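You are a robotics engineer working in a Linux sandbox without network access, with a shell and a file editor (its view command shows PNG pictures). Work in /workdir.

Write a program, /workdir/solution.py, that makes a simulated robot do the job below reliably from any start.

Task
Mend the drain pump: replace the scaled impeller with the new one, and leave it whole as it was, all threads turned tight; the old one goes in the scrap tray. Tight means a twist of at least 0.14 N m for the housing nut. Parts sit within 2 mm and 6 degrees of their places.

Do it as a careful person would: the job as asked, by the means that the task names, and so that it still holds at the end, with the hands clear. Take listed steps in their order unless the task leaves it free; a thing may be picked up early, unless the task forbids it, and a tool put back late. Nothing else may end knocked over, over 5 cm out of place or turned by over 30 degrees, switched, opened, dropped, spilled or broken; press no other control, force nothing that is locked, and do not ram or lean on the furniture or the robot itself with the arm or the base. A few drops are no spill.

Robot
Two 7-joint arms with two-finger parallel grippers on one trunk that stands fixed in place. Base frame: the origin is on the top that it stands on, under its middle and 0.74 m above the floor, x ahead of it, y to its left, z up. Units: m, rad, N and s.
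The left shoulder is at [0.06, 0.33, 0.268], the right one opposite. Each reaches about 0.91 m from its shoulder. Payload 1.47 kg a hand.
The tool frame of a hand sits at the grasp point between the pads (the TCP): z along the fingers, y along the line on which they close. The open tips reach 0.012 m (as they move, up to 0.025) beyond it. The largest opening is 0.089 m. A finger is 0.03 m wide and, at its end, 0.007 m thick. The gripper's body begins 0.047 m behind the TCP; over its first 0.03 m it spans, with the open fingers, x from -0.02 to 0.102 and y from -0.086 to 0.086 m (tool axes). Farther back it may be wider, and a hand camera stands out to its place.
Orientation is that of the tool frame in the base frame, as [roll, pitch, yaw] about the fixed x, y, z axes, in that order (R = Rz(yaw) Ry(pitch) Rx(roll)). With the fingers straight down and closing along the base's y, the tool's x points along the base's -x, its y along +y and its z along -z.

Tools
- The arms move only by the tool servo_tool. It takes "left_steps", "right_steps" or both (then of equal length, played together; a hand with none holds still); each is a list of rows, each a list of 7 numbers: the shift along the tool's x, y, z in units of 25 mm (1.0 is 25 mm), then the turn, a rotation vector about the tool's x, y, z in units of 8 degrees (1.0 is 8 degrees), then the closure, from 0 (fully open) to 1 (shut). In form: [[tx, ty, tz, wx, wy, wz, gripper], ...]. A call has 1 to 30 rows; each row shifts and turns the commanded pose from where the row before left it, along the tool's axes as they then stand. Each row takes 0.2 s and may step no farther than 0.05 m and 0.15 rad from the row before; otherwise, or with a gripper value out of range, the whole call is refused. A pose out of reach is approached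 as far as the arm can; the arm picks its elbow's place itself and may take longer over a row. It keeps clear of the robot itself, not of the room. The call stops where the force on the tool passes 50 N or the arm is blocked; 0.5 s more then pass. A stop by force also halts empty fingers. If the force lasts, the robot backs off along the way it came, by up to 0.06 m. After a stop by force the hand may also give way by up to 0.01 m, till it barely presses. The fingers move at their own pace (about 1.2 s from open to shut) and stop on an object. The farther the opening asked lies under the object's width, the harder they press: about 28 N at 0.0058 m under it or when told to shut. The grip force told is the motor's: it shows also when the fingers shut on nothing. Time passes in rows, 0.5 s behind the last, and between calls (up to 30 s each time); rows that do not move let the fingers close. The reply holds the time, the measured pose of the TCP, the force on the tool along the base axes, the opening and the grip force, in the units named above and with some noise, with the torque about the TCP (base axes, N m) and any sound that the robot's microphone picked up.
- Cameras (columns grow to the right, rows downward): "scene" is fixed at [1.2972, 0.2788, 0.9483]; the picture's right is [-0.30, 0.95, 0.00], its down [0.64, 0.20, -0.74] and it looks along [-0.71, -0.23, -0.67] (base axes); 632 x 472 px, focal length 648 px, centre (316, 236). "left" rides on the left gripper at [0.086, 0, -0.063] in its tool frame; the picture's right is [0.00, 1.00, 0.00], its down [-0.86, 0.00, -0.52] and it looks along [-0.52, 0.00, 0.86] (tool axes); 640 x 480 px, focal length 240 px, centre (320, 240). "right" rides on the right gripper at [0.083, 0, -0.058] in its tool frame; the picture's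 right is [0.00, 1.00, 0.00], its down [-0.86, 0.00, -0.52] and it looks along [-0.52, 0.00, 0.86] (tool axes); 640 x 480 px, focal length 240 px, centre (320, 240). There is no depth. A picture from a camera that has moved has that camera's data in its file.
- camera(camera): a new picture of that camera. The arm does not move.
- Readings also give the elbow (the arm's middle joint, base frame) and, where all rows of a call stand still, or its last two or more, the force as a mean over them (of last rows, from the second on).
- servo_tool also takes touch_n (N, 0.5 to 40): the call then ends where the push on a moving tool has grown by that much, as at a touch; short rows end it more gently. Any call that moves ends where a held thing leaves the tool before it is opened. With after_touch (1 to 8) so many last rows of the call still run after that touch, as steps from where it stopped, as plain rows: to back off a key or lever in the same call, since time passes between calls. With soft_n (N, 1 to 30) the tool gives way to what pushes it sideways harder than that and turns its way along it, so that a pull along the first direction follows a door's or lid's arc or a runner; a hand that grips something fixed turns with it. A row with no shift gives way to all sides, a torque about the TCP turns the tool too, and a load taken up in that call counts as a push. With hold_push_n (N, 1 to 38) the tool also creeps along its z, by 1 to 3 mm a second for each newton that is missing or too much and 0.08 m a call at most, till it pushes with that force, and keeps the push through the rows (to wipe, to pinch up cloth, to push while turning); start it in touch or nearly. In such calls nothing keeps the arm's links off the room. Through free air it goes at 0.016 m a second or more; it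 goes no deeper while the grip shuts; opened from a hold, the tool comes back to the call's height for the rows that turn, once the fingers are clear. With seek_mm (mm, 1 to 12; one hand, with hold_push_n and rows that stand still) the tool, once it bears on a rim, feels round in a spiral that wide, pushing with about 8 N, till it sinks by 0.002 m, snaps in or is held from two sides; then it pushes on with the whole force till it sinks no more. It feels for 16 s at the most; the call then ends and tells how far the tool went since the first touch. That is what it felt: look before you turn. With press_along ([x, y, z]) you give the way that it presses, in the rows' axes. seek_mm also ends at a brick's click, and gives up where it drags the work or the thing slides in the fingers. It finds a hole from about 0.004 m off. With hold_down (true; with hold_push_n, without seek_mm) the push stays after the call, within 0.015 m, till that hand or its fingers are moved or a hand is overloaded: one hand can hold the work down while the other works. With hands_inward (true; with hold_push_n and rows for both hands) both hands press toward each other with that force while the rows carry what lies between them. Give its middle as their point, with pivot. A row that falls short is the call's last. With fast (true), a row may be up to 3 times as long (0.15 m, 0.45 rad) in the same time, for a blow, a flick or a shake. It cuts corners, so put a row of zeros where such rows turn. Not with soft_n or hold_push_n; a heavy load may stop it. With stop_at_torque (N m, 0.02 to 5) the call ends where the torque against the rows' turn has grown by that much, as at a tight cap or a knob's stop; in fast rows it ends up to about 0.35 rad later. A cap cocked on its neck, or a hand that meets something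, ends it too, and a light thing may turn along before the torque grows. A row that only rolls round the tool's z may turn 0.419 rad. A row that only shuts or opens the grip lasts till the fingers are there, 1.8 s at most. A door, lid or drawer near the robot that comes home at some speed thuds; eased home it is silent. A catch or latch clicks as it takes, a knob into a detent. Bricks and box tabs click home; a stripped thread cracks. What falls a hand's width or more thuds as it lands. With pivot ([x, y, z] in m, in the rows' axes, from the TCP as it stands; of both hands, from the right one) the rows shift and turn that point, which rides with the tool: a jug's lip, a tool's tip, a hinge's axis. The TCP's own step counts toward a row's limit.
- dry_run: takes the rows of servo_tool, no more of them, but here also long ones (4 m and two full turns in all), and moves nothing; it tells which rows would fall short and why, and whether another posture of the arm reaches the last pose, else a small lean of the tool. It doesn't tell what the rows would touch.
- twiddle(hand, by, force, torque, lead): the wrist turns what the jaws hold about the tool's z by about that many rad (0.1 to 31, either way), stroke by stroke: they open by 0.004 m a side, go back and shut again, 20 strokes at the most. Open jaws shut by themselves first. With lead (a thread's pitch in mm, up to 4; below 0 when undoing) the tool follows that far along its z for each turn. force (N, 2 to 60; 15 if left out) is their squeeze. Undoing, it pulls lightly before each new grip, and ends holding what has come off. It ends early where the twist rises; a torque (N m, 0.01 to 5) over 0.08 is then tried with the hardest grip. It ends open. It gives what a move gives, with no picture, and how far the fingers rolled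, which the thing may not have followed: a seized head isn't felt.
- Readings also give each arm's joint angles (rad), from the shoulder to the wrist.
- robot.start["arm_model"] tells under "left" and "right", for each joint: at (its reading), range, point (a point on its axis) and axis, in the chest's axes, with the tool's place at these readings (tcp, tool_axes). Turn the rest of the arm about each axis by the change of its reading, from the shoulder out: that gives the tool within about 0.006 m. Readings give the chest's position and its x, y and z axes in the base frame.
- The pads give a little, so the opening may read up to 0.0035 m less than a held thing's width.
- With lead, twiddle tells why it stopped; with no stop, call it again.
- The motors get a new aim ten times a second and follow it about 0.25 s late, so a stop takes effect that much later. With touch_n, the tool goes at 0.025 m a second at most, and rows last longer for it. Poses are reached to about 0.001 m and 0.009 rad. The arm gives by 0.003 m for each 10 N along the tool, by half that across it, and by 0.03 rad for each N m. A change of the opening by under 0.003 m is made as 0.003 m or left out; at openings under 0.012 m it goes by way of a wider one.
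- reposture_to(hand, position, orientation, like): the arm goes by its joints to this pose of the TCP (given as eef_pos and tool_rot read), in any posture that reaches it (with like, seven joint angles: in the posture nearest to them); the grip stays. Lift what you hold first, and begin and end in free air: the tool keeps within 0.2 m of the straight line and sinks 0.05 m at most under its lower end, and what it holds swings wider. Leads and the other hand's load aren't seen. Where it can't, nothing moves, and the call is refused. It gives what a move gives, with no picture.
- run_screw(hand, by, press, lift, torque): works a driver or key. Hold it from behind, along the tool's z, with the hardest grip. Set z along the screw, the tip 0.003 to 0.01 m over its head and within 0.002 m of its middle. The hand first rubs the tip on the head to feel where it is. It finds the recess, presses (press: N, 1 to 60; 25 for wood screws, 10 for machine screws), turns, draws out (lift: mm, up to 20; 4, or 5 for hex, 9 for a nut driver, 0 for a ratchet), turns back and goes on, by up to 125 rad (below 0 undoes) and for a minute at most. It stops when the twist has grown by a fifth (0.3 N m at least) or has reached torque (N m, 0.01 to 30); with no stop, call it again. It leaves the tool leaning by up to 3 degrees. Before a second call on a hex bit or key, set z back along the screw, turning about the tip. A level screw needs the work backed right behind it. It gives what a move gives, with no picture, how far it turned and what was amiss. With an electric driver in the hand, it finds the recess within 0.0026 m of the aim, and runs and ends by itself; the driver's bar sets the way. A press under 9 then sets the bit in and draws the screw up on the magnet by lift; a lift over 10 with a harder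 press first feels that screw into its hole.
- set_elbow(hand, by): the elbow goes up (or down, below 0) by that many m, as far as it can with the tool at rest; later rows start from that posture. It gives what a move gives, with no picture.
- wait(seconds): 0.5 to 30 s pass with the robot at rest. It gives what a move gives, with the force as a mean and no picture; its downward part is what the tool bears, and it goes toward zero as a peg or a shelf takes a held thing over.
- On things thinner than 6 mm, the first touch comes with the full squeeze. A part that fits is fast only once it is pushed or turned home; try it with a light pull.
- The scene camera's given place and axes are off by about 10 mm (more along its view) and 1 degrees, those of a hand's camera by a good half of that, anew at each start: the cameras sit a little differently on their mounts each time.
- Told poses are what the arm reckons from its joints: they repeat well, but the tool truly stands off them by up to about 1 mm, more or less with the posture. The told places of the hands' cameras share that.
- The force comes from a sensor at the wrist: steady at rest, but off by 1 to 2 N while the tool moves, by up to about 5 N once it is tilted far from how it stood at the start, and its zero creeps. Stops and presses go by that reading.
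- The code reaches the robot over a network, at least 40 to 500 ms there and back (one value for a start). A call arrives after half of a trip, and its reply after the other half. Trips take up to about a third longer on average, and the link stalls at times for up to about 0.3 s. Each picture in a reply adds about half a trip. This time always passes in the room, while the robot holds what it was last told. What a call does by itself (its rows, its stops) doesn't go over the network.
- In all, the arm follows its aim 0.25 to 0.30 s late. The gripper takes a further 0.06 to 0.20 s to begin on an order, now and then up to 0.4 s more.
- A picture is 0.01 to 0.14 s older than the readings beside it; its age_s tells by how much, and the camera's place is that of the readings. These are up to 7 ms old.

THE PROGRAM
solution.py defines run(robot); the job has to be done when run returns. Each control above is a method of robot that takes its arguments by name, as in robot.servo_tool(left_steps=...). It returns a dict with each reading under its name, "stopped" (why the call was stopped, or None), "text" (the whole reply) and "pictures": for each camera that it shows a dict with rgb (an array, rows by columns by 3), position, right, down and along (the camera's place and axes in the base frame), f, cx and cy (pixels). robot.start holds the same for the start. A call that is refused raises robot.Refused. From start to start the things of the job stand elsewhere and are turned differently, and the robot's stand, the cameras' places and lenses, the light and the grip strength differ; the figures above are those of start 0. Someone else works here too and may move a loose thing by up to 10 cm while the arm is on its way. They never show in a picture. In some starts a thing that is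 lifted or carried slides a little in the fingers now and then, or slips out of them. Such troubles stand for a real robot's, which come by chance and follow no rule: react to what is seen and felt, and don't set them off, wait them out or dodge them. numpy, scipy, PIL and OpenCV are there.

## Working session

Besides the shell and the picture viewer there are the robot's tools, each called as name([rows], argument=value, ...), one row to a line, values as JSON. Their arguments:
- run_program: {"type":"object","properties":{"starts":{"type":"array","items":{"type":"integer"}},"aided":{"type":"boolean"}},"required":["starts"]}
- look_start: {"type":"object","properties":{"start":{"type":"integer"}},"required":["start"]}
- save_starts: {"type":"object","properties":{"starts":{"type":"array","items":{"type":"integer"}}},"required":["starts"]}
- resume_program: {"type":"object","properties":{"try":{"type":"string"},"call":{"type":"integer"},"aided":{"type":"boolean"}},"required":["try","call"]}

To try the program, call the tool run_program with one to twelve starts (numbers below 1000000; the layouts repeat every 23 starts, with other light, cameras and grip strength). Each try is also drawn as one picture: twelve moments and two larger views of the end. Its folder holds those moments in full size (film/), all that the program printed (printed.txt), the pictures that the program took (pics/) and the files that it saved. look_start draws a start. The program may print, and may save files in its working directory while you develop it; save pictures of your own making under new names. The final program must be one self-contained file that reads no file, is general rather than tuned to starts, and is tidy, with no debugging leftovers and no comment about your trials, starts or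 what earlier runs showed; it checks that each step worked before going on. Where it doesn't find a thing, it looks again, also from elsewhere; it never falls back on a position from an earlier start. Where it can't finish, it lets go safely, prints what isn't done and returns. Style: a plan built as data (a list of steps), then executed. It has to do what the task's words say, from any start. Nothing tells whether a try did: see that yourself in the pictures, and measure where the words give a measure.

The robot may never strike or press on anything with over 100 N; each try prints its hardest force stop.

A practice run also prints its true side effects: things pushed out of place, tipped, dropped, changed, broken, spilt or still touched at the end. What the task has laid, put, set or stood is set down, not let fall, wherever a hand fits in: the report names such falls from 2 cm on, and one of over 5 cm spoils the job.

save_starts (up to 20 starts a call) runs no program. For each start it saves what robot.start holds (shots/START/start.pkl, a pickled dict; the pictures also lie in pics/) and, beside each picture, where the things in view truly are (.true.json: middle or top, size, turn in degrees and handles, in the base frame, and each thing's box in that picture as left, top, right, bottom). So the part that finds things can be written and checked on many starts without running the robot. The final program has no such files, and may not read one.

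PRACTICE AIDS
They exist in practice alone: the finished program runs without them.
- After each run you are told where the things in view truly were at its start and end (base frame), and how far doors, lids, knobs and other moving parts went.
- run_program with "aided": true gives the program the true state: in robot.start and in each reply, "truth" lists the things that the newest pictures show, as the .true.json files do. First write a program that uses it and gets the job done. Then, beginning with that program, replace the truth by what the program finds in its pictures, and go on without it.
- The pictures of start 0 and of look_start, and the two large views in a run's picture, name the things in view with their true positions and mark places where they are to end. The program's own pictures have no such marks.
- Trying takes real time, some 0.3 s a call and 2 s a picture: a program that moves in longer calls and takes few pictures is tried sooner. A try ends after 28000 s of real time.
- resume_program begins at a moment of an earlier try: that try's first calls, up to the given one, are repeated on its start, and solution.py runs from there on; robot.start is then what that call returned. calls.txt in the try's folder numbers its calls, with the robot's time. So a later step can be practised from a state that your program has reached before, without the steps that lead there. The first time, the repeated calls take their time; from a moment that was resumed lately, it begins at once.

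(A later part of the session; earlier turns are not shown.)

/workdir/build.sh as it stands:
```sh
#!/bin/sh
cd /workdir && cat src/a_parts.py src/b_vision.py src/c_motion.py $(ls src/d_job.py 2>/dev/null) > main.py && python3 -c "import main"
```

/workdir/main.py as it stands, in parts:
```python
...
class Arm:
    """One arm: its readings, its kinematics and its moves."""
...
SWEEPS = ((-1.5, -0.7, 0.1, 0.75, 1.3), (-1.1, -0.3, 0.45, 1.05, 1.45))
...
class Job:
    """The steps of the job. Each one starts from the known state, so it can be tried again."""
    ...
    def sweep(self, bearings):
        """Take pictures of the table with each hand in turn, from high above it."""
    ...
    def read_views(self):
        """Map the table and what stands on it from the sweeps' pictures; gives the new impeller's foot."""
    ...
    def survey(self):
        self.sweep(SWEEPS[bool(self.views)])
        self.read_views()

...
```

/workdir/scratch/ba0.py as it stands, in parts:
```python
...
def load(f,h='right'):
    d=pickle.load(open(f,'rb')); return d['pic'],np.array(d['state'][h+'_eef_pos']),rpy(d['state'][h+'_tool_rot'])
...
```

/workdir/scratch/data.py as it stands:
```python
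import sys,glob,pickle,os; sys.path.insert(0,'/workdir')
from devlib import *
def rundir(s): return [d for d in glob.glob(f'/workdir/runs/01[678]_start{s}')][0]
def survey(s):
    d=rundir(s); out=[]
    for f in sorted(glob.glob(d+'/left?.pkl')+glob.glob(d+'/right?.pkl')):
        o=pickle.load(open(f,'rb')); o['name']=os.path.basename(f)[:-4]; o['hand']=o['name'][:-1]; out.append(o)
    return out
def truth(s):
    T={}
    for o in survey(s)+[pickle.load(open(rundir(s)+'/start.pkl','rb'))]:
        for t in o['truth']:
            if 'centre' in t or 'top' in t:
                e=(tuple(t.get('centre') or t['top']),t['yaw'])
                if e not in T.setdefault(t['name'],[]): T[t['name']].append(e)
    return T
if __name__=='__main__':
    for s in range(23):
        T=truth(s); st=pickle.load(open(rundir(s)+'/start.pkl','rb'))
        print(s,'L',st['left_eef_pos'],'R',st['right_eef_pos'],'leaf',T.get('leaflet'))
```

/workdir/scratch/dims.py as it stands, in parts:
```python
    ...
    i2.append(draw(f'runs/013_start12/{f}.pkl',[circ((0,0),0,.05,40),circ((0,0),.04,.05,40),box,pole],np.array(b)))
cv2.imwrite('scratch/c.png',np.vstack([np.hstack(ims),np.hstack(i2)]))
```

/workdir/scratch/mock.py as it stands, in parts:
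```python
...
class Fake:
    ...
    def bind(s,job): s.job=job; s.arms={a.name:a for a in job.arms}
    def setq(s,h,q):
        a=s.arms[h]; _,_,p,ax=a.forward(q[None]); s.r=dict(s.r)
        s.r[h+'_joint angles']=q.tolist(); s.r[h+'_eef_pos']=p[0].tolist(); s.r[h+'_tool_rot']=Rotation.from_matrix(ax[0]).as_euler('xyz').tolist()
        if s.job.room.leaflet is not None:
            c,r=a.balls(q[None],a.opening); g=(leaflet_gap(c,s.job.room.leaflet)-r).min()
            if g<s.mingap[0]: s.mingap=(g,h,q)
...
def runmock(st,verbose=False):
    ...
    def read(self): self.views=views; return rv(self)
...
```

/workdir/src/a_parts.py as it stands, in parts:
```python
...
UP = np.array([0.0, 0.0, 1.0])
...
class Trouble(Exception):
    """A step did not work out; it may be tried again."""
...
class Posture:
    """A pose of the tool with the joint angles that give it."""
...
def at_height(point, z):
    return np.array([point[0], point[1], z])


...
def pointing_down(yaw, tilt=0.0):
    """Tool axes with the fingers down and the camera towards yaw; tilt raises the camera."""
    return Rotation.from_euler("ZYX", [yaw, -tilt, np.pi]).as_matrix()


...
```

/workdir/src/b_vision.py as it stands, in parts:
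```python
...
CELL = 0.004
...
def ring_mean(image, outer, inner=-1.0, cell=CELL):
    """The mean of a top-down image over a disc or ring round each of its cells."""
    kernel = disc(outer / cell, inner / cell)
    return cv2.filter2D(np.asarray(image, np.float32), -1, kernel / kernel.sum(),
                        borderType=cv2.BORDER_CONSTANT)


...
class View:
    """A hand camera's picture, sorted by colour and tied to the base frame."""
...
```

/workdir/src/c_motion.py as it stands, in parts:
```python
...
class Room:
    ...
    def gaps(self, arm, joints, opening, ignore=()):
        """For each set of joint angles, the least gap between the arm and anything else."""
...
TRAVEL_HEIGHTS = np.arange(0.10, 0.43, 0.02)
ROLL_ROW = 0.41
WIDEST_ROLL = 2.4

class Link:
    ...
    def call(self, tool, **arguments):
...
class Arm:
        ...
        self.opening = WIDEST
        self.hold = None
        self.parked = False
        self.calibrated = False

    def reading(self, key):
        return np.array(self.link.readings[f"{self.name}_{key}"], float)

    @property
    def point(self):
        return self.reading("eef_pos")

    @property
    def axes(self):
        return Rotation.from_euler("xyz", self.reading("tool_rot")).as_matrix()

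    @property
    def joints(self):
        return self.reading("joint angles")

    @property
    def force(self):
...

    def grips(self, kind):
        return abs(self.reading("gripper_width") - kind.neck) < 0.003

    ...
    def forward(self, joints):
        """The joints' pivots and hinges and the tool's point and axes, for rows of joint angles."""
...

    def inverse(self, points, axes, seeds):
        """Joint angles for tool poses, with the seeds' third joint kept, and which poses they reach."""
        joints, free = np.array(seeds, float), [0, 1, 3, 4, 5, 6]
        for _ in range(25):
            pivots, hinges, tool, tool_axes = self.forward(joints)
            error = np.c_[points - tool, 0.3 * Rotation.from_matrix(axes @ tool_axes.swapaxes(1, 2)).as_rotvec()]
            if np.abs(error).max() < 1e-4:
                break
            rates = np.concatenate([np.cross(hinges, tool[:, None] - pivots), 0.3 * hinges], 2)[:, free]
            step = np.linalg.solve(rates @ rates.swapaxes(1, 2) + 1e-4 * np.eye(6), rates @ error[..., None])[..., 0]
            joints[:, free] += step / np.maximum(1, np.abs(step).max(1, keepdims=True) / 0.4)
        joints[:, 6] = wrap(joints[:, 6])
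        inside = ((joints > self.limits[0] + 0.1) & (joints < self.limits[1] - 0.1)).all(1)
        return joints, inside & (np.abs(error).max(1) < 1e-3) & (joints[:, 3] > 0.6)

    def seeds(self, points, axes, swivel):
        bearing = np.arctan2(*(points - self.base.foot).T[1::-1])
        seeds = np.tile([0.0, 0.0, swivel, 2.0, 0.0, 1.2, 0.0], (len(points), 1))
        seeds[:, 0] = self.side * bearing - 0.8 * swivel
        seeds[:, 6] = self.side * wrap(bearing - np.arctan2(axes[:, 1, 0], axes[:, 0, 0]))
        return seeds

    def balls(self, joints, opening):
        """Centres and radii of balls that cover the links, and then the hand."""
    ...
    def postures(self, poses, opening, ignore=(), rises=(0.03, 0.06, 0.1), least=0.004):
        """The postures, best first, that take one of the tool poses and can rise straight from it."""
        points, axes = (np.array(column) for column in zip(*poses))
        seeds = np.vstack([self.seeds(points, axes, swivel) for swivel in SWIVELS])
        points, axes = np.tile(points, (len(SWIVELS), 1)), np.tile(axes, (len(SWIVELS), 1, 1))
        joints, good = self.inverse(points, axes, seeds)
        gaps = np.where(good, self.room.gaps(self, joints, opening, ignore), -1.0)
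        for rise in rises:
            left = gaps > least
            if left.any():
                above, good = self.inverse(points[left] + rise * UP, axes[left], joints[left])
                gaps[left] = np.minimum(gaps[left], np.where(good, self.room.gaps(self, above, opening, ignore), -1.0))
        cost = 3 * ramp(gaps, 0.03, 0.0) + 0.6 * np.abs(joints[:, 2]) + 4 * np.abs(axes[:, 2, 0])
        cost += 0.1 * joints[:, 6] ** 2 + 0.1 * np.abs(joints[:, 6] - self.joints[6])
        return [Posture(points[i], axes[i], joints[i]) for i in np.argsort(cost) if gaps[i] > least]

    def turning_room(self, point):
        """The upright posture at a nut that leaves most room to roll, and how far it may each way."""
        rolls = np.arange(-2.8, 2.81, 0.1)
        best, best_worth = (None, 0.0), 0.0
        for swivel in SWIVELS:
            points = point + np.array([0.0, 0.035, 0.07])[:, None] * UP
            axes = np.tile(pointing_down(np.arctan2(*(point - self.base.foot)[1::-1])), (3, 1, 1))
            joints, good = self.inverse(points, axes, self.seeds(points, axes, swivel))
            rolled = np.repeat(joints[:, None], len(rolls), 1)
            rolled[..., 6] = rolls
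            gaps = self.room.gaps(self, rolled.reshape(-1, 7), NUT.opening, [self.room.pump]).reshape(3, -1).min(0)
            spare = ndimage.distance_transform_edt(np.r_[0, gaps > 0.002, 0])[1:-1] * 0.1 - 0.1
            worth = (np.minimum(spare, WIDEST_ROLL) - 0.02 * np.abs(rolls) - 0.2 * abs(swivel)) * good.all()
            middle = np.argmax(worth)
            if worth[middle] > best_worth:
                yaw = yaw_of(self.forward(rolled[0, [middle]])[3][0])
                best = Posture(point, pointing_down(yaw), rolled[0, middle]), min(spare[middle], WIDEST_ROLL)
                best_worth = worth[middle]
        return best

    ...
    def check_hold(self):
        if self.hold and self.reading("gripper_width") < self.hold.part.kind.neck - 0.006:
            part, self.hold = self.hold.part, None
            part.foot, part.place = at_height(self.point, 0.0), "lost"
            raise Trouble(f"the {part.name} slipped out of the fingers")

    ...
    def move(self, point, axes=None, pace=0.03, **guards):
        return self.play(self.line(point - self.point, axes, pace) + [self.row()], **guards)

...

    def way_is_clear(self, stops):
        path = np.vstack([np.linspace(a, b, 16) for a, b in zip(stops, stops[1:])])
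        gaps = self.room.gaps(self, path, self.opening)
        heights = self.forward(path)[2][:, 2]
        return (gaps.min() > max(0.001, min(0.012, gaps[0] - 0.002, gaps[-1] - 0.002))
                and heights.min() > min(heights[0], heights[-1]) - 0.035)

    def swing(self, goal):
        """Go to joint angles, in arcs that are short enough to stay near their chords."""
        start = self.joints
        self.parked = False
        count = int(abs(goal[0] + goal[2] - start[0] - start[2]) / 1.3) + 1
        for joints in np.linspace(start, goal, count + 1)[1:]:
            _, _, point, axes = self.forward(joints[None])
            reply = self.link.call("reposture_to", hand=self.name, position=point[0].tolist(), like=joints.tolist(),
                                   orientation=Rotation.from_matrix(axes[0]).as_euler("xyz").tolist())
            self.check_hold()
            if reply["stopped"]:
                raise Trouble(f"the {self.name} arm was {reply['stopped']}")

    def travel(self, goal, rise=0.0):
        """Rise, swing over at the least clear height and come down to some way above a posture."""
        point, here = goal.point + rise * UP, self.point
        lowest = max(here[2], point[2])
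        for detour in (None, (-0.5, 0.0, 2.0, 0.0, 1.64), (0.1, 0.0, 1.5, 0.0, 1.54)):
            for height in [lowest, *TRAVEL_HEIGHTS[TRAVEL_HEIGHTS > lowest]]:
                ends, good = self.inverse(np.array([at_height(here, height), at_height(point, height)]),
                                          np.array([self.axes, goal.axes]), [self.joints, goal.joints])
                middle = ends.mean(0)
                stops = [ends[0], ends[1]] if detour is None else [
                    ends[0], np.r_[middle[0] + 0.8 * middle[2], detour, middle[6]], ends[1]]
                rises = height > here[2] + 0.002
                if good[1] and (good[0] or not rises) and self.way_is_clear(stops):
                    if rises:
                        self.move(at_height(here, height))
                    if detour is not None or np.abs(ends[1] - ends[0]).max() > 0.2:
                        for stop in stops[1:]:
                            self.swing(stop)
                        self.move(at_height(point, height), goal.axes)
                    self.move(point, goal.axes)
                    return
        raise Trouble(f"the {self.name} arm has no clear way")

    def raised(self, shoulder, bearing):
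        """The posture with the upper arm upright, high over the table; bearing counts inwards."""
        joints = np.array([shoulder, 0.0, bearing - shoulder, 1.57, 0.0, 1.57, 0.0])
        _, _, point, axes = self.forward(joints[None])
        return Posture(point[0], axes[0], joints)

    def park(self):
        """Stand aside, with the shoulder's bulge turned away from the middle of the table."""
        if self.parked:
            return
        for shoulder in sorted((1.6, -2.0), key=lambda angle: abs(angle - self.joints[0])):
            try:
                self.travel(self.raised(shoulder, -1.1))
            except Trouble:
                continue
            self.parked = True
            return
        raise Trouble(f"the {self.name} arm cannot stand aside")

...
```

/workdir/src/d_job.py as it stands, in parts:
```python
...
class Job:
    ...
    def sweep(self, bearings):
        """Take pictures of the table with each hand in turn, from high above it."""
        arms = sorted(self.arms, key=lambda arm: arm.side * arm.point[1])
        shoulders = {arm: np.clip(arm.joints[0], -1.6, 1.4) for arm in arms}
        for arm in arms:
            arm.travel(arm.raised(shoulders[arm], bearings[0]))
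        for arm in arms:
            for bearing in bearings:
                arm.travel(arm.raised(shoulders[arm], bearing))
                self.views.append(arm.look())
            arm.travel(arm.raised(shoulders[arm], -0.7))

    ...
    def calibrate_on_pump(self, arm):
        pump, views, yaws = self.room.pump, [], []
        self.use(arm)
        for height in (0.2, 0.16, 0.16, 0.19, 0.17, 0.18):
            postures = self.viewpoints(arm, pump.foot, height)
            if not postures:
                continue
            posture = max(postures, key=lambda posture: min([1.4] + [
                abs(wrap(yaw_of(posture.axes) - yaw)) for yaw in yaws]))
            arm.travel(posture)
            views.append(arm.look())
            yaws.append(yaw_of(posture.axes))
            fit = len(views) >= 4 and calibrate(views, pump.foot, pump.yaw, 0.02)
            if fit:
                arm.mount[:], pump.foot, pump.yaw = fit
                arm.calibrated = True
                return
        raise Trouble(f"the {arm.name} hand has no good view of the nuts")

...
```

```bash
cd /workdir && cat > scratch/k2.py <<'EOF'
import sys; sys.path.insert(0,'/workdir/scratch')
from mock import *
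f=Fake(0); job=Job(f); f.bind(job)
L,R=job.arms
for a in job.arms:
    g=a.raised(1.4,-1.5); f.setq(a.name,g.joints); a.link.readings=f.r
for b in (-1.5,-0.7,0.1,0.75,1.3):
    g=L.raised(1.4,b); print(b,g.point,job.room.gaps(L,g.joints[None],L.opening), L.inverse(g.point[None],g.axes[None],g.joints[None]))
c,r=L.balls(g.joints[None],0.088); print(np.c_[c[0],r])
EOF
python3 scratch/k2.py
```

```text
-1.5 [0.093 0.8   0.392] [0.077] (array([[ 1.4 ,  0.  , -2.9 ,  1.57,  0.  ,  1.57,  0.  ]]), array([ True]))
-0.7 [0.42  0.634 0.392] [0.077] (array([[ 1.4 ,  0.  , -2.1 ,  1.57,  0.  ,  1.57,  0.  ]]), array([ True]))
0.1 [0.529 0.283 0.392] [0.077] (array([[ 1.4 ,  0.  , -1.3 ,  1.57,  0.  ,  1.57,  0.  ]]), array([ True]))
0.75 [0.404 0.009 0.392] [0.077] (array([[ 1.4 ,  0.  , -0.65,  1.57,  0.  ,  1.57,  0.  ]]), array([ True]))
1.3 [ 0.186 -0.124  0.392] [0.077] (array([[ 1.4 ,  0.  , -0.1 ,  1.57,  0.  ,  1.57,  0.  ]]), array([ True]))
[[-0.024  0.316  0.268  0.052]
 [ 0.132  0.295  0.561  0.052]
 [ 0.065  0.312  0.371  0.052]
 [ 0.069  0.295  0.473  0.052]
 [ 0.074  0.279  0.561  0.052]
 [ 0.074  0.277  0.639  0.052]
 [ 0.093  0.21   0.639  0.052]
 [ 0.112  0.142  0.639  0.052]
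 [ 0.131  0.075  0.639  0.052]
 [ 0.148  0.012  0.639  0.052]
 [ 0.165 -0.051  0.639  0.052]
 [ 0.186 -0.124  0.602  0.055]
 [ 0.186 -0.124  0.552  0.052]
 [ 0.186 -0.124  0.492  0.05 ]
 [ 0.205 -0.193  0.47   0.036]
 [ 0.234 -0.111  0.477  0.036]
 [ 0.244 -0.108  0.427  0.022]
 [ 0.234 -0.111  0.398  0.017]
 [ 0.233 -0.119  0.375  0.008]
 [ 0.229 -0.104  0.375  0.008]
 [ 0.137 -0.137  0.477  0.036]
 [ 0.128 -0.14   0.427  0.022]
 [ 0.138 -0.138  0.398  0.017]
 [ 0.143 -0.144  0.375  0.008]
 [ 0.138 -0.129  0.375  0.008]]
```

```bash
cd /workdir && cat > scratch/k2.py <<'EOF'
import sys; sys.path.insert(0,'/workdir/scratch')
from mock import *
f=Fake(0); job=Job(f); f.bind(job)
Arm.look=lambda s:None
w=Arm.way_is_clear
def wc(self,stops):
    r=w(self,stops); path = np.vstack([np.linspace(a, b, 16) for a, b in zip(stops, stops[1:])])
    h=self.forward(path)[2][:,2]
    print(self.name,r,stops[0],stops[-1],self.room.gaps(self,path,self.opening).min().round(3),h[[0,-1]],h.min().round(3)); return r
Arm.way_is_clear=wc
tr=Arm.travel
def t(self,g,rise=0): print('travel',self.name,g.joints); tr(self,g,rise)
Arm.travel=t
job.sweep(SWEEPS[0])
EOF
python3 scratch/k2.py 2>&1 | head -40
```

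```text
travel right [ 1.314  0.    -2.814  1.57   0.     1.57   0.   ]
right False [ 1.404 -0.726 -0.885  1.861 -0.551  1.758 -2.591] [ 1.314 -0.    -2.814  1.57  -0.     1.57   0.   ] -0.059 [0.392 0.392] 0.271
right False [ 1.426 -0.728 -0.885  1.832 -0.555  1.784 -2.586] [ 1.316 -0.007 -2.814  1.539 -0.002  1.594  0.002] -0.05 [0.4 0.4] 0.28
right False [ 1.47  -0.719 -0.885  1.756 -0.558  1.842 -2.581] [ 1.322 -0.029 -2.814  1.455 -0.009  1.657  0.007] -0.025 [0.42 0.42] 0.304
right False [ 1.404 -0.726 -0.885  1.861 -0.551  1.758 -2.591] [ 1.314 -0.    -2.814  1.57  -0.     1.57   0.   ] -0.017 [0.392 0.392] 0.31
right False [ 1.426 -0.728 -0.885  1.832 -0.555  1.784 -2.586] [ 1.316 -0.007 -2.814  1.539 -0.002  1.594  0.002] -0.011 [0.4 0.4] 0.317
right False [ 1.47  -0.719 -0.885  1.756 -0.558  1.842 -2.581] [ 1.322 -0.029 -2.814  1.455 -0.009  1.657  0.007] 0.005 [0.42 0.42] 0.334
right True [ 1.404 -0.726 -0.885  1.861 -0.551  1.758 -2.591] [ 1.314 -0.    -2.814  1.57  -0.     1.57   0.   ] 0.06 [0.392 0.392] 0.375
travel left [ 1.4   0.   -2.9   1.57  0.    1.57  0.  ]
Traceback (most recent call last):
  File "/workdir/scratch/k2.py", line 14, in <module>
    job.sweep(SWEEPS[0])
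    ~~~~~~~~~^^^^^^^^^^^
  File "/workdir/main.py", line 844, in sweep
    arm.travel(arm.raised(shoulders[arm], bearings[0]))
    ~~~~~~~~~~^^^^^^^^^^^^^^^^^^^^^^^^^^^^^^^^^^^^^^^^^
  File "/workdir/scratch/k2.py", line 12, in t
    def t(self,g,rise=0): print('travel',self.name,g.joints); tr(self,g,rise)
                                                              ~~^^^^^^^^^^^^^
  File "/workdir/main.py", line 783, in travel
    raise Trouble(f"the {self.name} arm has no clear way")
main.Trouble: the left arm has no clear way
```

save_starts(starts=[23,24,25,26,27,28,46,47,48,49])

```text
shots/23: start.pkl, pics/000_scene.true.json, pics/000_right.true.json, pics/000_left.true.json
shots/24: start.pkl, pics/000_scene.true.json, pics/000_right.true.json, pics/000_left.true.json
shots/25: start.pkl, pics/000_scene.true.json, pics/000_right.true.json, pics/000_left.true.json
shots/26: start.pkl, pics/000_scene.true.json, pics/000_right.true.json, pics/000_left.true.json
shots/27: start.pkl, pics/000_scene.true.json, pics/000_right.true.json, pics/000_left.true.json
shots/28: start.pkl, pics/000_scene.true.json, pics/000_right.true.json, pics/000_left.true.json
shots/46: start.pkl, pics/000_scene.true.json, pics/000_right.true.json, pics/000_left.true.json
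shots/47: start.pkl, pics/000_scene.true.json, pics/000_right.true.json, pics/000_left.true.json
shots/48: start.pkl, pics/000_scene.true.json, pics/000_right.true.json, pics/000_left.true.json
shots/49: start.pkl, pics/000_scene.true.json, pics/000_right.true.json, pics/000_left.true.json
```

```bash
cd /workdir && python3 - <<'EOF'
import pickle,json,glob,numpy as np
for s in [0,23,46,1,24,47,2,25,48,3,26,49,4,27,5,28]:
    st=pickle.load(open(f'shots/{s}/start.pkl','rb'))
    T={t['name'][:9]:t['centre'][:2] for f in glob.glob(f'shots/{s}/pics/*.true.json') for t in json.load(open(f))['things'] if 'centre' in t and 'nut' not in t['name']}
    print(s,st['left_joint angles'][:4],st['left_eef_pos'],st['right_joint angles'][:4],st['right_eef_pos'],T)
EOF
```

```text
0 [1.527, -0.878, -0.838, 1.995] [0.4092, 0.292, 0.3677] [1.314, -0.714, -0.885, 1.983] [0.4345, -0.3298, 0.3576] {'new impel': [0.275, -0.155], 'pump hous': [0.375, 0.056], 'leaflet': [0.243, 0.262], 'scrap tra': [0.505, 0.244]}
23 [1.045, -0.656, -0.4, 2.145] [0.3337, 0.2044, 0.3723] [1.147, -0.6, -0.824, 1.998] [0.4342, -0.3298, 0.3562] {'new impel': [0.275, -0.155], 'pump hous': [0.375, 0.056], 'scaled im': [0.371, 0.06], 'leaflet': [0.243, 0.262], 'scrap tra': [0.505, 0.244]}
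46 [1.089, -0.634, -0.628, 2.22] [0.3889, 0.2508, 0.3183] [1.166, -0.644, -0.866, 2.11] [0.4339, -0.3298, 0.3181] {'new impel': [0.275, -0.155], 'pump hous': [0.375, 0.056], 'leaflet': [0.243, 0.262], 'scrap tra': [0.505, 0.244]}
1 [-0.904, -0.728, 0.353, 2.194] [0.3227, 0.4188, 0.3721] [0.904, -0.038, 0.077, 1.63] [0.3158, 0.054, 0.3859] {'new impel': [0.167, -0.082], 'pump hous': [0.176, 0.205], 'scaled im': [0.17, 0.205], 'scrap tra': [0.141, 0.539]}
24 [-0.691, -0.351, 0.288, 2.096] [0.4186, 0.4585, 0.3257] [0.902, -0.038, 0.073, 1.602] [0.3164, 0.0515, 0.3953] {'new impel': [0.167, -0.082], 'pump hous': [0.176, 0.205], 'scaled im': [0.17, 0.205], 'scrap tra': [0.141, 0.539]}
47 [-1.059, -0.421, 0.572, 2.056] [0.4164, 0.4567, 0.3399] [0.819, 0.134, 0.082, 1.655] [0.3845, 0.0743, 0.3061] {'new impel': [0.167, -0.082], 'pump hous': [0.176, 0.205]}
2 [1.171, -0.737, -0.642, 2.149] [0.3748, 0.2708, 0.3529] [1.953, -0.805, -1.297, 1.56] [0.5492, -0.3297, 0.357] {'new impel': [0.251, -0.063], 'pump hous': [0.375, 0.056], 'leaflet': [0.226, 0.243], 'scrap tra': [0.513, 0.172]}
25 [1.354, -0.557, -0.782, 2.11] [0.4137, 0.208, 0.3219] [1.836, -0.62, -1.424, 1.691] [0.55, -0.3305, 0.3232] {'new impel': [0.251, -0.063], 'pump hous': [0.375, 0.056], 'scaled im': [0.371, 0.06], 'leaflet': [0.226, 0.242], 'scrap tra': [0.513, 0.172]}
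48 [1.26, -0.721, -0.75, 2.269] [0.3894, 0.2504, 0.2965] [1.82, -0.639, -1.44, 1.765] [0.5499, -0.3301, 0.2959] {'new impel': [0.251, -0.063], 'pump hous': [0.375, 0.056], 'leaflet': [0.226, 0.243], 'scrap tra': [0.513, 0.172]}
3 [-0.972, -0.335, 0.372, 2.033] [0.3959, 0.5233, 0.3393] [0.768, 0.054, 0.072, 1.616] [0.3901, 0.0359, 0.3536] {'new impel': [0.083, -0.114], 'pump hous': [0.076, 0.155]}
26 [-0.817, -0.703, 0.278, 2.161] [0.3162, 0.4246, 0.3849] [0.822, 0.108, 0.052, 1.545] [0.3875, 0.0582, 0.3558] {'new impel': [0.083, -0.114], 'pump hous': [0.076, 0.155]}
49 [-0.871, -0.424, 0.187, 2.096] [0.3468, 0.5393, 0.3501] [0.613, 0.208, 0.129, 1.504] [0.4619, 0.0258, 0.3258] {'new impel': [0.083, -0.114], 'pump hous': [0.076, 0.155], 'scaled im': [0.07, 0.155]}
4 [0.682, 0.016, 0.117, 1.545] [0.3915, -0.0103, 0.3942] [-0.908, -0.677, 0.461, 2.241] [0.3583, -0.4025, 0.3383] {'new impel': [0.125, -0.571], 'pump hous': [0.076, -0.145]}
27 [0.637, 0.059, 0.215, 1.681] [0.3898, -0.0407, 0.3298] [-0.949, -0.412, 0.251, 1.988] [0.35, -0.5363, 0.3811] {'new impel': [0.125, -0.571], 'pump hous': [0.076, -0.145], 'scrap tra': [0.128, 0.12]}
5 [-1.009, -0.529, 0.363, 2.012] [0.3489, 0.4809, 0.3947] [0.888, -0.035, 0.091, 1.6] [0.3157, 0.0524, 0.395] {'pump hous': [0.076, 0.155], 'scaled im': [0.07, 0.155], 'scrap tra': [0.148, 0.494]}
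28 [-0.548, -0.333, 0.072, 2.162] [0.4012, 0.4998, 0.3028] [0.532, 0.171, 0.188, 1.532] [0.4628, 0.0085, 0.3339] {'new impel': [0.083, -0.21], 'pump hous': [0.076, 0.155]}
```

```bash
cd /workdir && python3 - <<'EOF'
s=open('src/c_motion.py').read()
s=s.replace('''    def inverse(self, points, axes, seeds):
        """Joint angles for tool poses, with the seeds' third joint kept, and which poses they reach."""
        joints, free = np.array(seeds, float), [0, 1, 3, 4, 5, 6]
''','''    def inverse(self, points, axes, seeds, keep_swivel=False):
        """Joint angles near the seeds for tool poses, and which of the poses they reach."""
        joints, free = np.array(seeds, float), [joint for joint in range(7) if joint != 2 or not keep_swivel]
''')
s=s.replace("joints, good = self.inverse(points, axes, seeds)\n","joints, good = self.inverse(points, axes, seeds, keep_swivel=True)\n")
s=s.replace("self.inverse(points, axes, self.seeds(points, axes, swivel))","self.inverse(points, axes, self.seeds(points, axes, swivel), keep_swivel=True)")
s=s.replace('''        for detour in (None, (-0.5, 0.0, 2.0, 0.0, 1.64), (0.1, 0.0, 1.5, 0.0, 1.54)):
''','''        for detour in (None,) if self.room.table is None else (None, *DETOURS):
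''')
s=s.replace("ROLL_ROW = 0.41\n","DETOURS = ((-0.5, 0.0, 2.0, 0.0, 1.64), (0.1, 0.0, 1.5, 0.0, 1.54))      # second to sixth joint, hand high\nROLL_ROW = 0.41\n")
s=s.replace('''    def grips(self, kind):''','''    @property
    def bearing(self):
        """The hand's direction from the arm's base; it counts inwards from straight ahead."""
        return self.side * float(np.arctan2(*(self.point - self.base.foot)[1::-1]))

    def grips(self, kind):''')
open('src/c_motion.py','w').write(s)
s=open('src/d_job.py').read()
s=s.replace('''        for arm in arms:
            arm.travel(arm.raised(shoulders[arm], bearings[0]))
''','''        for arm in arms:
            arm.travel(arm.raised(shoulders[arm], arm.bearing))
            arm.travel(arm.raised(shoulders[arm], -0.7))
''')
open('src/d_job.py','w').write(s)
EOF
./build.sh; timeout 500 python3 scratch/mock.py 0
```

```text
survey the table 0 0.0Traceback (most recent call last):
  File "/workdir/scratch/mock.py", line 69, in <module>
    for st in sys.argv[1:]: runmock(int(st),len(sys.argv)==2)
                            ~~~~~~~^^^^^^^^^^^^^^^^^^^^^^^^^^
  File "/workdir/scratch/mock.py", line 65, in runmock
    if not job.attempt(step,*parts): print('FAILED',title); ok=False; break
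           ~~~~~~~~~~~^^^^^^^^^^^^^
  File "/workdir/main.py", line 1256, in attempt
    step(self, *arguments)
    ~~~~^^^^^^^^^^^^^^^^^^
  File "/workdir/main.py", line 879, in survey
    self.sweep(SWEEPS[bool(self.views)])
    ~~~~~~~~~~^^^^^^^^^^^^^^^^^^^^^^^^^^
  File "/workdir/main.py", line 850, in sweep
    arm.travel(arm.raised(shoulders[arm], arm.bearing))
    ~~~~~~~~~~^^^^^^^^^^^^^^^^^^^^^^^^^^^^^^^^^^^^^^^^^
  File "/workdir/main.py", line 774, in travel
    ends, good = self.inverse(np.array([at_height(here, height), at_height(point, height)]),
                 ~~~~~~~~~~~~^^^^^^^^^^^^^^^^^^^^^^^^^^^^^^^^^^^^^^^^^^^^^^^^^^^^^^^^^^^^^^^
                              np.array([self.axes, goal.axes]), [self.joints, goal.joints])
                              ^^^^^^^^^^^^^^^^^^^^^^^^^^^^^^^^^^^^^^^^^^^^^^^^^^^^^^^^^^^^^
  File "/workdir/main.py", line 625, in inverse
    step = np.linalg.solve(rates @ rates.swapaxes(1, 2) + 1e-4 * np.eye(6), rates @ error[..., None])[..., 0]
                           ~~~~~~~~~~~~~~~~~~~~~~~~~~~~~^~~~~~~~~~~~~~~~~~
ValueError: operands could not be broadcast together with shapes (2,7,7) (6,6) 
```

```bash
cd /workdir && sed -i 's/1e-4 \* np.eye(6), rates/1e-4 * np.eye(len(free)), rates/' src/c_motion.py && ./build.sh; timeout 500 python3 scratch/mock.py 0
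```

```text
survey the table 0 0.0
measure the pump 103 1.4
  the right arm cannot stand aside
  the right arm cannot stand aside
  the right arm cannot stand aside
  the right arm cannot stand aside
  the right arm cannot stand aside
  the right arm cannot stand aside
FAILED measure the pump
0 right spans 0 t 139 calls 69 cpu 4 leafgap 0.078 
```

```bash
cd /workdir && cat > scratch/k2.py <<'EOF'
import sys; sys.path.insert(0,'/workdir/scratch')
from mock import *
w=Arm.way_is_clear
on=[0]
def wc(self,stops):
    r=w(self,stops); path = np.vstack([np.linspace(a, b, 16) for a, b in zip(stops, stops[1:])])
    h=self.forward(path)[2][:,2]
    if on[0] and on[0]<25: on[0]+=1; print(self.name,r,stops[0],stops[-1],self.room.gaps(self,path,self.opening).min().round(3),h[[0,-1]],h.min().round(3))
    return r
Arm.way_is_clear=wc
pk=Arm.park
def p(self): on[0]=on[0] or 1; print('park',self.name,self.joints); pk(self)
Arm.park=p
runmock(int(sys.argv[1]))
EOF
python3 scratch/k2.py 0 2>&1 | head -50
```

```text
park left [ 1.4   0.   -2.1   1.57  0.    1.57  0.  ]
left True [ 1.4   0.   -2.1   1.57  0.    1.57  0.  ] [ 1.6   0.   -2.7   1.57  0.    1.57  0.  ] 0.071 [0.392 0.392] 0.392
right True [ 1.314 -0.    -2.014  1.57  -0.     1.57  -0.   ] [ 0.907 -0.057 -0.     1.634 -0.     1.564  0.121] 0.202 [0.392 0.392] 0.385
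right True [ 0.907 -0.018 -0.     2.146 -0.     1.014  0.121] [ 0.805  0.115 -0.     1.985 -0.     1.041 -1.551] 0.063 [0.2 0.2] 0.2
right True [ 0.805  0.163 -0.     2.046 -0.     0.933 -1.551] [ 0.984  0.194  0.     2.005 -0.     0.942  1.769] 0.023 [0.16 0.16] 0.16
right True [ 0.984  0.158 -0.     1.961 -0.     1.023  1.769] [ 1.735  0.462 -1.     1.781  0.427  1.134  2.953] 0.021 [0.19 0.19] 0.161
park right [ 1.735  0.462 -1.     1.781  0.427  1.134  2.953]
  the right arm cannot stand aside
park right [ 1.735  0.462 -1.     1.781  0.427  1.134  2.953]
  the right arm cannot stand aside
park right [ 1.735  0.462 -1.     1.781  0.427  1.134  2.953]
  the right arm cannot stand aside
park right [ 1.735  0.462 -1.     1.781  0.427  1.134  2.953]
  the right arm cannot stand aside
park right [ 1.735  0.462 -1.     1.781  0.427  1.134  2.953]
  the right arm cannot stand aside
park right [ 1.735  0.462 -1.     1.781  0.427  1.134  2.953]
  the right arm cannot stand aside
FAILED measure the pump
0 right spans 0 t 139 calls 69 cpu 4 leafgap 0.078 
```

```bash
cd /workdir && python3 - <<'EOF'
s=open('src/c_motion.py').read()
s=s.replace("inside = ((joints > self.limits[0] + 0.1) & (joints < self.limits[1] - 0.1)).all(1)","inside = ((joints > self.limits[0] + 0.02) & (joints < self.limits[1] - 0.02)).all(1)")
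s=s.replace("gaps = np.where(good, self.room.gaps(self, joints, opening, ignore), -1.0)\n","gaps = np.where(good & (np.abs(joints).max(1) < 2.8), self.room.gaps(self, joints, opening, ignore), -1.0)\n")
s=s.replace("rolls = np.arange(-2.8, 2.81, 0.1)","rolls = np.arange(-2.7, 2.71, 0.1)")
open('src/c_motion.py','w').write(s)
s=open('src/d_job.py').read()
s=s.replace("min([1.4] + [","min([1.0] + [")
open('src/d_job.py','w').write(s)
EOF
./build.sh; timeout 500 python3 scratch/mock.py 0
```

```text
survey the table 0 0.0
measure the pump 103 1.7
  the left arm has no clear way
  the left arm has no clear way
  the left arm has no clear way
  the left arm has no clear way
  the left arm has no clear way
  the left arm has no clear way
FAILED measure the pump
0 left spans 0 t 150 calls 74 cpu 5 leafgap 0.078 
```

```bash
cd /workdir && sed -i 's/on\[0\]<25/on[0]<70/' scratch/k2.py && python3 scratch/k2.py 0 2>&1 | cut -c1-170 | head -50
```

```text
park left [ 1.4   0.   -2.1   1.57  0.    1.57  0.  ]
left True [ 1.4   0.   -2.1   1.57  0.    1.57  0.  ] [ 1.6   0.   -2.7   1.57  0.    1.57  0.  ] 0.071 [0.392 0.392] 0.392
right True [ 1.314 -0.    -2.014  1.57  -0.     1.57  -0.   ] [ 0.907 -0.057 -0.     1.634 -0.     1.564  0.121] 0.202 [0.392 0.392] 0.385
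right True [ 0.907 -0.018 -0.     2.146 -0.     1.014  0.121] [ 0.819  0.044 -0.     2.073 -0.     1.025 -1.013] 0.063 [0.2 0.2] 0.2
right True [ 0.819  0.094 -0.     2.134 -0.     0.913 -1.013] [ 0.981  0.122  0.     2.099 -0.     0.921  1.243] 0.023 [0.16 0.16] 0.16
right True [ 0.981  0.084 -0.     2.055 -0.     1.003  1.243] [ 0.964  0.225 -0.     1.873 -0.     1.044  2.273] 0.053 [0.19 0.19] 0.19
park right [ 0.964  0.225 -0.     1.873 -0.     1.044  2.273]
right True [ 0.964  0.215 -0.     1.303 -0.     1.624  2.273] [ 1.6   0.   -2.7   1.57  0.    1.57 -0.  ] 0.205 [0.392 0.392] 0.392
left False [ 1.6   0.   -2.7   1.57  0.    1.57 -0.  ] [ 0.706 -0.352  0.     1.922  0.     1.571 -0.08 ] 0.052 [0.392 0.392] 0.331
left False [ 1.601 -0.007 -2.699  1.539 -0.003  1.594  0.002] [ 0.706 -0.345  0.     1.894  0.     1.593 -0.08 ] 0.052 [0.4 0.4] 0.342
left False [ 1.606 -0.03  -2.694  1.456 -0.013  1.657  0.01 ] [ 0.706 -0.327  0.     1.819  0.     1.65  -0.08 ] 0.052 [0.42 0.42] 0.37
left False [ 1.6   0.   -2.7   1.57  0.    1.57 -0.  ] [ 0.706 -0.352  0.     1.922  0.     1.571 -0.08 ] 0.003 [0.392 0.392] 0.316
left False [ 1.601 -0.007 -2.699  1.539 -0.003  1.594  0.002] [ 0.706 -0.345  0.     1.894  0.     1.593 -0.08 ] 0.003 [0.4 0.4] 0.322
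left False [ 1.606 -0.03  -2.694  1.456 -0.013  1.657  0.01 ] [ 0.706 -0.327  0.     1.819  0.     1.65  -0.08 ] 0.004 [0.42 0.42] 0.34
left False [ 1.6   0.   -2.7   1.57  0.    1.57 -0.  ] [ 0.706 -0.352  0.     1.922  0.     1.571 -0.08 ] 0.003 [0.392 0.392] 0.375
left False [ 1.601 -0.007 -2.699  1.539 -0.003  1.594  0.002] [ 0.706 -0.345  0.     1.894  0.     1.593 -0.08 ] 0.003 [0.4 0.4] 0.375
left False [ 1.606 -0.03  -2.694  1.456 -0.013  1.657  0.01 ] [ 0.706 -0.327  0.     1.819  0.     1.65  -0.08 ] 0.004 [0.42 0.42] 0.375
  the left arm has no clear way
park right [ 1.6   0.   -2.7   1.57  0.    1.57 -0.  ]
left False [ 1.6   0.   -2.7   1.57  0.    1.57 -0.  ] [ 0.706 -0.352  0.     1.922  0.     1.571 -0.08 ] 0.052 [0.392 0.392] 0.331
left False [ 1.601 -0.007 -2.699  1.539 -0.003  1.594  0.002] [ 0.706 -0.345  0.     1.894  0.     1.593 -0.08 ] 0.052 [0.4 0.4] 0.342
left False [ 1.606 -0.03  -2.694  1.456 -0.013  1.657  0.01 ] [ 0.706 -0.327  0.     1.819  0.     1.65  -0.08 ] 0.052 [0.42 0.42] 0.37
left False [ 1.6   0.   -2.7   1.57  0.    1.57 -0.  ] [ 0.706 -0.352  0.     1.922  0.     1.571 -0.08 ] 0.003 [0.392 0.392] 0.316
left False [ 1.601 -0.007 -2.699  1.539 -0.003  1.594  0.002] [ 0.706 -0.345  0.     1.894  0.     1.593 -0.08 ] 0.003 [0.4 0.4] 0.322
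left False [ 1.606 -0.03  -2.694  1.456 -0.013  1.657  0.01 ] [ 0.706 -0.327  0.     1.819  0.     1.65  -0.08 ] 0.004 [0.42 0.42] 0.34
left False [ 1.6   0.   -2.7   1.57  0.    1.57 -0.  ] [ 0.706 -0.352  0.     1.922  0.     1.571 -0.08 ] 0.003 [0.392 0.392] 0.375
left False [ 1.601 -0.007 -2.699  1.539 -0.003  1.594  0.002] [ 0.706 -0.345  0.     1.894  0.     1.593 -0.08 ] 0.003 [0.4 0.4] 0.375
left False [ 1.606 -0.03  -2.694  1.456 -0.013  1.657  0.01 ] [ 0.706 -0.327  0.     1.819  0.     1.65  -0.08 ] 0.004 [0.42 0.42] 0.375
  the left arm has no clear way
park right [ 1.6   0.   -2.7   1.57  0.    1.57 -0.  ]
left False [ 1.6   0.   -2.7   1.57  0.    1.57 -0.  ] [ 0.706 -0.352  0.     1.922  0.     1.571 -0.08 ] 0.052 [0.392 0.392] 0.331
left False [ 1.601 -0.007 -2.699  1.539 -0.003  1.594  0.002] [ 0.706 -0.345  0.     1.894  0.     1.593 -0.08 ] 0.052 [0.4 0.4] 0.342
left False [ 1.606 -0.03  -2.694  1.456 -0.013  1.657  0.01 ] [ 0.706 -0.327  0.     1.819  0.     1.65  -0.08 ] 0.052 [0.42 0.42] 0.37
left False [ 1.6   0.   -2.7   1.57  0.    1.57 -0.  ] [ 0.706 -0.352  0.     1.922  0.     1.571 -0.08 ] 0.003 [0.392 0.392] 0.316
left False [ 1.601 -0.007 -2.699  1.539 -0.003  1.594  0.002] [ 0.706 -0.345  0.     1.894  0.     1.593 -0.08 ] 0.003 [0.4 0.4] 0.322
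left False [ 1.606 -0.03  -2.694  1.456 -0.013  1.657  0.01 ] [ 0.706 -0.327  0.     1.819  0.     1.65  -0.08 ] 0.004 [0.42 0.42] 0.34
left False [ 1.6   0.   -2.7   1.57  0.    1.57 -0.  ] [ 0.706 -0.352  0.     1.922  0.     1.571 -0.08 ] 0.003 [0.392 0.392] 0.375
left False [ 1.601 -0.007 -2.699  1.539 -0.003  1.594  0.002] [ 0.706 -0.345  0.     1.894  0.     1.593 -0.08 ] 0.003 [0.4 0.4] 0.375
left False [ 1.606 -0.03  -2.694  1.456 -0.013  1.657  0.01 ] [ 0.706 -0.327  0.     1.819  0.     1.65  -0.08 ] 0.004 [0.42 0.42] 0.375
  the left arm has no clear way
park right [ 1.6   0.   -2.7   1.57  0.    1.57 -0.  ]
left False [ 1.6   0.   -2.7   1.57  0.    1.57 -0.  ] [ 0.706 -0.352  0.     1.922  0.     1.571 -0.08 ] 0.052 [0.392 0.392] 0.331
left False [ 1.601 -0.007 -2.699  1.539 -0.003  1.594  0.002] [ 0.706 -0.345  0.     1.894  0.     1.593 -0.08 ] 0.052 [0.4 0.4] 0.342
left False [ 1.606 -0.03  -2.694  1.456 -0.013  1.657  0.01 ] [ 0.706 -0.327  0.     1.819  0.     1.65  -0.08 ] 0.052 [0.42 0.42] 0.37
left False [ 1.6   0.   -2.7   1.57  0.    1.57 -0.  ] [ 0.706 -0.352  0.     1.922  0.     1.571 -0.08 ] 0.003 [0.392 0.392] 0.316
left False [ 1.601 -0.007 -2.699  1.539 -0.003  1.594  0.002] [ 0.706 -0.345  0.     1.894  0.     1.593 -0.08 ] 0.003 [0.4 0.4] 0.322
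left False [ 1.606 -0.03  -2.694  1.456 -0.013  1.657  0.01 ] [ 0.706 -0.327  0.     1.819  0.     1.65  -0.08 ] 0.004 [0.42 0.42] 0.34
left False [ 1.6   0.   -2.7   1.57  0.    1.57 -0.  ] [ 0.706 -0.352  0.     1.922  0.     1.571 -0.08 ] 0.003 [0.392 0.392] 0.375
left False [ 1.601 -0.007 -2.699  1.539 -0.003  1.594  0.002] [ 0.706 -0.345  0.     1.894  0.     1.593 -0.08 ] 0.003 [0.4 0.4] 0.375
left False [ 1.606 -0.03  -2.694  1.456 -0.013  1.657  0.01 ] [ 0.706 -0.327  0.     1.819  0.     1.65  -0.08 ] 0.004 [0.42 0.42] 0.375
```

```bash
cd /workdir && python3 - <<'EOF'
s=open('src/c_motion.py').read()
i=s.index("    def way_is_clear"); j=s.index("    def park(self)")
s=s[:i]+'''    def way_is_clear(self, stops):
        path = np.vstack([np.linspace(a, b, 16) for a, b in zip(stops, stops[1:])])
        gaps = self.room.gaps(self, path, self.opening)
        heights = self.forward(path)[2][:, 2]
        return (gaps.min() > max(0.001, min(0.012, gaps[0] - 0.002, gaps[-1] - 0.002))
                and heights.min() > min(heights[0], heights[-1], 0.15) - 0.03)

    def swing(self, goal):
        """Go to joint angles, in arcs that are short enough to stay near their chords."""
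        start = self.joints
        self.parked = False
        count = int(np.abs(goal - start)[:4].max() / 1.3) + 1
        for joints in np.linspace(start, goal, count + 1)[1:]:
            _, _, point, axes = self.forward(joints[None])
            reply = self.link.call("reposture_to", hand=self.name, position=point[0].tolist(), like=joints.tolist(),
                                   orientation=Rotation.from_matrix(axes[0]).as_euler("xyz").tolist())
            self.check_hold()
            if reply["stopped"]:
                raise Trouble(f"the {self.name} arm was {reply['stopped']}")

    def travel(self, goal, rise=0.0):
        """Rise, swing over at the least clear height and come down to some way above a posture."""
        point, here = goal.point + rise * UP, self.point
        lowest = max(here[2], point[2])
        for high_road in (False, True):
            for height in [lowest, *TRAVEL_HEIGHTS[TRAVEL_HEIGHTS > lowest]]:
                ends, good = self.inverse(np.array([at_height(here, height), at_height(point, height)]),
                                          np.array([self.axes, goal.axes]), [self.joints, goal.joints])
                stops = [ends[0], ends[1]]
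                if high_road:
                    stops[1:1] = [self.raised(end[0], self.bearing(place), end[6]).joints
                                  for end, place in zip(ends, (here, point))]
                rises = height > here[2] + 0.002
                if good[1] and (good[0] or not rises) and self.way_is_clear(stops):
                    if rises:
                        self.move(at_height(here, height))
                    if high_road or np.abs(ends[1] - ends[0]).max() > 0.2:
                        for stop in stops[1:]:
                            self.swing(stop)
                    if np.linalg.norm(point - self.point) > 0.003:
                        self.move(point, goal.axes)
                    return
        raise Trouble(f"the {self.name} arm has no clear way")

    def raised(self, shoulder, bearing, roll=0.0):
        """The posture with the upper arm upright and the hand high over the table."""
        joints = np.array([shoulder, 0.0, bearing - shoulder, 1.57, 0.0, 1.57, roll])
        _, _, point, axes = self.forward(joints[None])
        return Posture(point[0], axes[0], joints)

'''+s[j:]
s=s.replace('''    @property
    def bearing(self):
        """The hand's direction from the arm's base; it counts inwards from straight ahead."""
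        return self.side * float(np.arctan2(*(self.point - self.base.foot)[1::-1]))
''','''    def bearing(self, point):
        """A point's direction from the arm's base; it counts inwards from straight ahead."""
        return self.side * float(np.arctan2(*(point - self.base.foot)[1::-1]))
''')
s=s.replace("DETOURS = ((-0.5, 0.0, 2.0, 0.0, 1.64), (0.1, 0.0, 1.5, 0.0, 1.54))      # second to sixth joint, hand high\n","")
s=s.replace("pointing_down(np.arctan2(*(point - self.base.foot)[1::-1]))","pointing_down(self.side * self.bearing(point))")
open('src/c_motion.py','w').write(s)
s=open('src/d_job.py').read()
s=s.replace('''            arm.travel(arm.raised(shoulders[arm], arm.bearing))
''','')
open('src/d_job.py','w').write(s)
EOF
./build.sh; timeout 500 python3 scratch/mock.py 0
```

```text
survey the table 0 0.0
measure the pump 59 1.5
unscrew the first nut 121 3.0
lay the first nut aside 204 3.3
unscrew the second nut 214 3.7
lay the second nut aside 297 4.0
unscrew the third nut 307 4.3
lay the third nut aside 389 4.6
lift the housing off and lay it aside 400 4.9
put the scaled impeller in the scrap tray 423 5.0
set the new impeller on the shaft 446 5.3
set the housing on the studs 480 5.5
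screw the first nut on tight 504 5.6
screw the second nut on tight 613 6.1
screw the third nut on tight 722 6.5
take the hands away 831 6.9
0 left spans [2.4, 2.4, 2.4] t 843 calls 331 cpu 7 leafgap 0.022 lvta[ 0.29 -0.06] lvta[ 0.24 -0.02] lvta[ 0.36 -0.09] l^hou lvta[ 0.12 -0.09] l^sca lvtr[0.5  0.24] l^news-1.0 l^hou l^fir l^sec l^thi
```

```bash
cd /workdir && (timeout 560 python3 scratch/mock.py 1 2 3 4 5 6 7 8 9 10 11 > scratch/m1.txt 2>&1 & timeout 560 python3 scratch/mock.py 12 13 14 15 16 17 18 19 20 21 22 > scratch/m2.txt 2>&1; wait); cat scratch/m1.txt scratch/m2.txt | uniq -c | cut -c1-330
```

```text
      6   the left hand has no good view of the nuts
      1 FAILED measure the pump
      1 1 right spans 0 t 62 calls 20 cpu 5 leafgap 0.418 
      1 2 left spans [2.4, 2.4, 2.4] t 833 calls 327 cpu 7 leafgap 0.014 lvta[ 0.36 -0.09] lvta[ 0.48 -0.04] lvta[0.22 0.01] l^hou lvta[ 0.24 -0.21] l^sca lvtr[0.51 0.17] l^new l^hous-0.5 l^fir l^sec l^thi
      6   the left hand has no good view of the nuts
      1 FAILED measure the pump
      1 3 right spans 0 t 62 calls 20 cpu 5 leafgap 0.168 
      6   the right hand has no good view of the nuts
      1 FAILED measure the pump
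      1 4 left spans 0 t 75 calls 23 cpu 6 leafgap 0.133 
      6   the left hand has no good view of the nuts
      1 FAILED measure the pump
      1 5 right spans 0 t 74 calls 22 cpu 5 leafgap 0.09 
      1 Traceback (most recent call last):
      1   File "/workdir/scratch/mock.py", line 69, in <module>
      1     for st in sys.argv[1:]: runmock(int(st),len(sys.argv)==2)
      1                             ~~~~~~~^^^^^^^^^^^^^^^^^^^^^^^^^^
      1   File "/workdir/scratch/mock.py", line 65, in runmock
      1     if not job.attempt(step,*parts): print('FAILED',title); ok=False; break
      1            ~~~~~~~~~~~^^^^^^^^^^^^^
      1   File "/workdir/main.py", line 1254, in attempt
      1     step(self, *arguments)
      1     ~~~~^^^^^^^^^^^^^^^^^^
      1   File "/workdir/main.py", line 1091, in lay_aside
      1     self.take(self.worker, part)
      1     ~~~~~~~~~^^^^^^^^^^^^^^^^^^^
      1   File "/workdir/main.py", line 1013, in take
      1     if part.place != "hand" and not self.grips(arm, part):
      1                                     ~~~~~~~~~~^^^^^^^^^^^
      1   File "/workdir/main.py", line 969, in grips
      1     return arm.postures(poses, part.kind.opening, [part] + bearers)
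      1            ~~~~~~~~~~~~^^^^^^^^^^^^^^^^^^^^^^^^^^^^^^^^^^^^^^^^^^^^
      1   File "/workdir/main.py", line 649, in postures
      1     points, axes = (np.array(column) for column in zip(*poses))
      1     ^^^^^^^^^^^^
      1 ValueError: not enough values to unpack (expected 2, got 0)
      6   there is no free spot for the housing
      1 FAILED lift the housing off and lay it aside
      1 12 left spans 0 t 421 calls 157 cpu 8 leafgap 0.076 lvta[ 0.32 -0.04] lvta[ 0.27 -0.16] lvta[ 0.03 -0.11] l^hou
      6   the right hand has no good view of the nuts
      1 FAILED measure the pump
      1 13 left spans 0 t 65 calls 21 cpu 6 leafgap 0.567 
      6   the left arm has no clear way
      1 FAILED lift the housing off and lay it aside
      1 14 left spans 0 t 418 calls 155 cpu 9 leafgap 0.034 lvta[ 0.24 -0.02] lvta[ 0.27 -0.09] lvta[-0.02 -0.16] l^hou lvta[-0.26  0.25] lvta[-0.26  0.25] lvta[-0.26  0.25] lvta[-0.26  0.25] lvta[-0.26  0.25] lvta[-0.26  0.25]
      6   the right hand has no good view of the nuts
      1 FAILED measure the pump
      1 15 left spans 0 t 77 calls 24 cpu 5 leafgap 0.124 
      1 Traceback (most recent call last):
      1   File "/workdir/scratch/mock.py", line 69, in <module>
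      1     for st in sys.argv[1:]: runmock(int(st),len(sys.argv)==2)
      1                             ~~~~~~~^^^^^^^^^^^^^^^^^^^^^^^^^^
      1   File "/workdir/scratch/mock.py", line 65, in runmock
      1     if not job.attempt(step,*parts): print('FAILED',title); ok=False; break
      1            ~~~~~~~~~~~^^^^^^^^^^^^^
      1   File "/workdir/main.py", line 1254, in attempt
      1     step(self, *arguments)
      1     ~~~~^^^^^^^^^^^^^^^^^^
      1   File "/workdir/main.py", line 1091, in lay_aside
      1     self.take(self.worker, part)
      1     ~~~~~~~~~^^^^^^^^^^^^^^^^^^^
      1   File "/workdir/main.py", line 1013, in take
      1     if part.place != "hand" and not self.grips(arm, part):
      1                                     ~~~~~~~~~~^^^^^^^^^^^
      1   File "/workdir/main.py", line 969, in grips
      1     return arm.postures(poses, part.kind.opening, [part] + bearers)
      1            ~~~~~~~~~~~~^^^^^^^^^^^^^^^^^^^^^^^^^^^^^^^^^^^^^^^^^^^^
      1   File "/workdir/main.py", line 649, in postures
      1     points, axes = (np.array(column) for column in zip(*poses))
      1     ^^^^^^^^^^^^
      1 ValueError: not enough values to unpack (expected 2, got 0)
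```

```bash
cd /workdir && python3 - <<'EOF'
s=open('src/c_motion.py').read()
s=s.replace('''        gaps = np.where(good & (np.abs(joints).max(1) < 2.8), self.room.gaps(self, joints, opening, ignore), -1.0)
''','''        good &= (np.abs(joints[:, 6]) < 2.8) & (joints[:, 3] < 3.05)
        gaps = np.where(good, self.room.gaps(self, joints, opening, ignore), -1.0)
''')
open('src/c_motion.py','w').write(s)
EOF
./build.sh; cat > scratch/tm.py <<'EOF'
import sys; sys.path.insert(0,'/workdir/scratch')
from mock import *
ims=[]
for st in map(int,sys.argv[1:]):
    f=Fake(st); job=Job(f); job.views=[View(o['pic'],np.zeros(6)) for o in data.survey(st)]
    imp=job.read_views(); t=job.room.table
    im=np.zeros(t.shape+(3,),np.uint8); im[t>0.5]=(60,60,60); im[t>1.5]=(120,120,120)
    im[ring_mean(t>1.5,0.106)>0.98]=(120,200,120)
    def circ(p,r,c): cv2.circle(im,(int((p[1]+1)/CELL),int((p[0]+.5)/CELL)),int(r/CELL),c,1)
    circ(job.room.pump.foot,.078,(0,255,255)); circ(job.room.tray.foot,.08,(0,0,255)); circ(imp,.024,(255,255,255))
    for a in job.arms: circ(a.base.foot,.066,(255,0,0))
    circ((0,0),.052,(255,0,255))
    im=np.ascontiguousarray(im[::-1,::-1]); cv2.putText(im,str(st),(5,20),0,.7,(0,255,255),2); ims.append(im)
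while len(ims)%4: ims.append(ims[0]*0)
cv2.imwrite('scratch/c.png',np.vstack([np.hstack(ims[i:i+4]) for i in range(0,len(ims),4)]))
EOF
python3 scratch/tm.py 0 1 3 4 6 8 9 12 13 14 16 20
```

```text
(no output)
```

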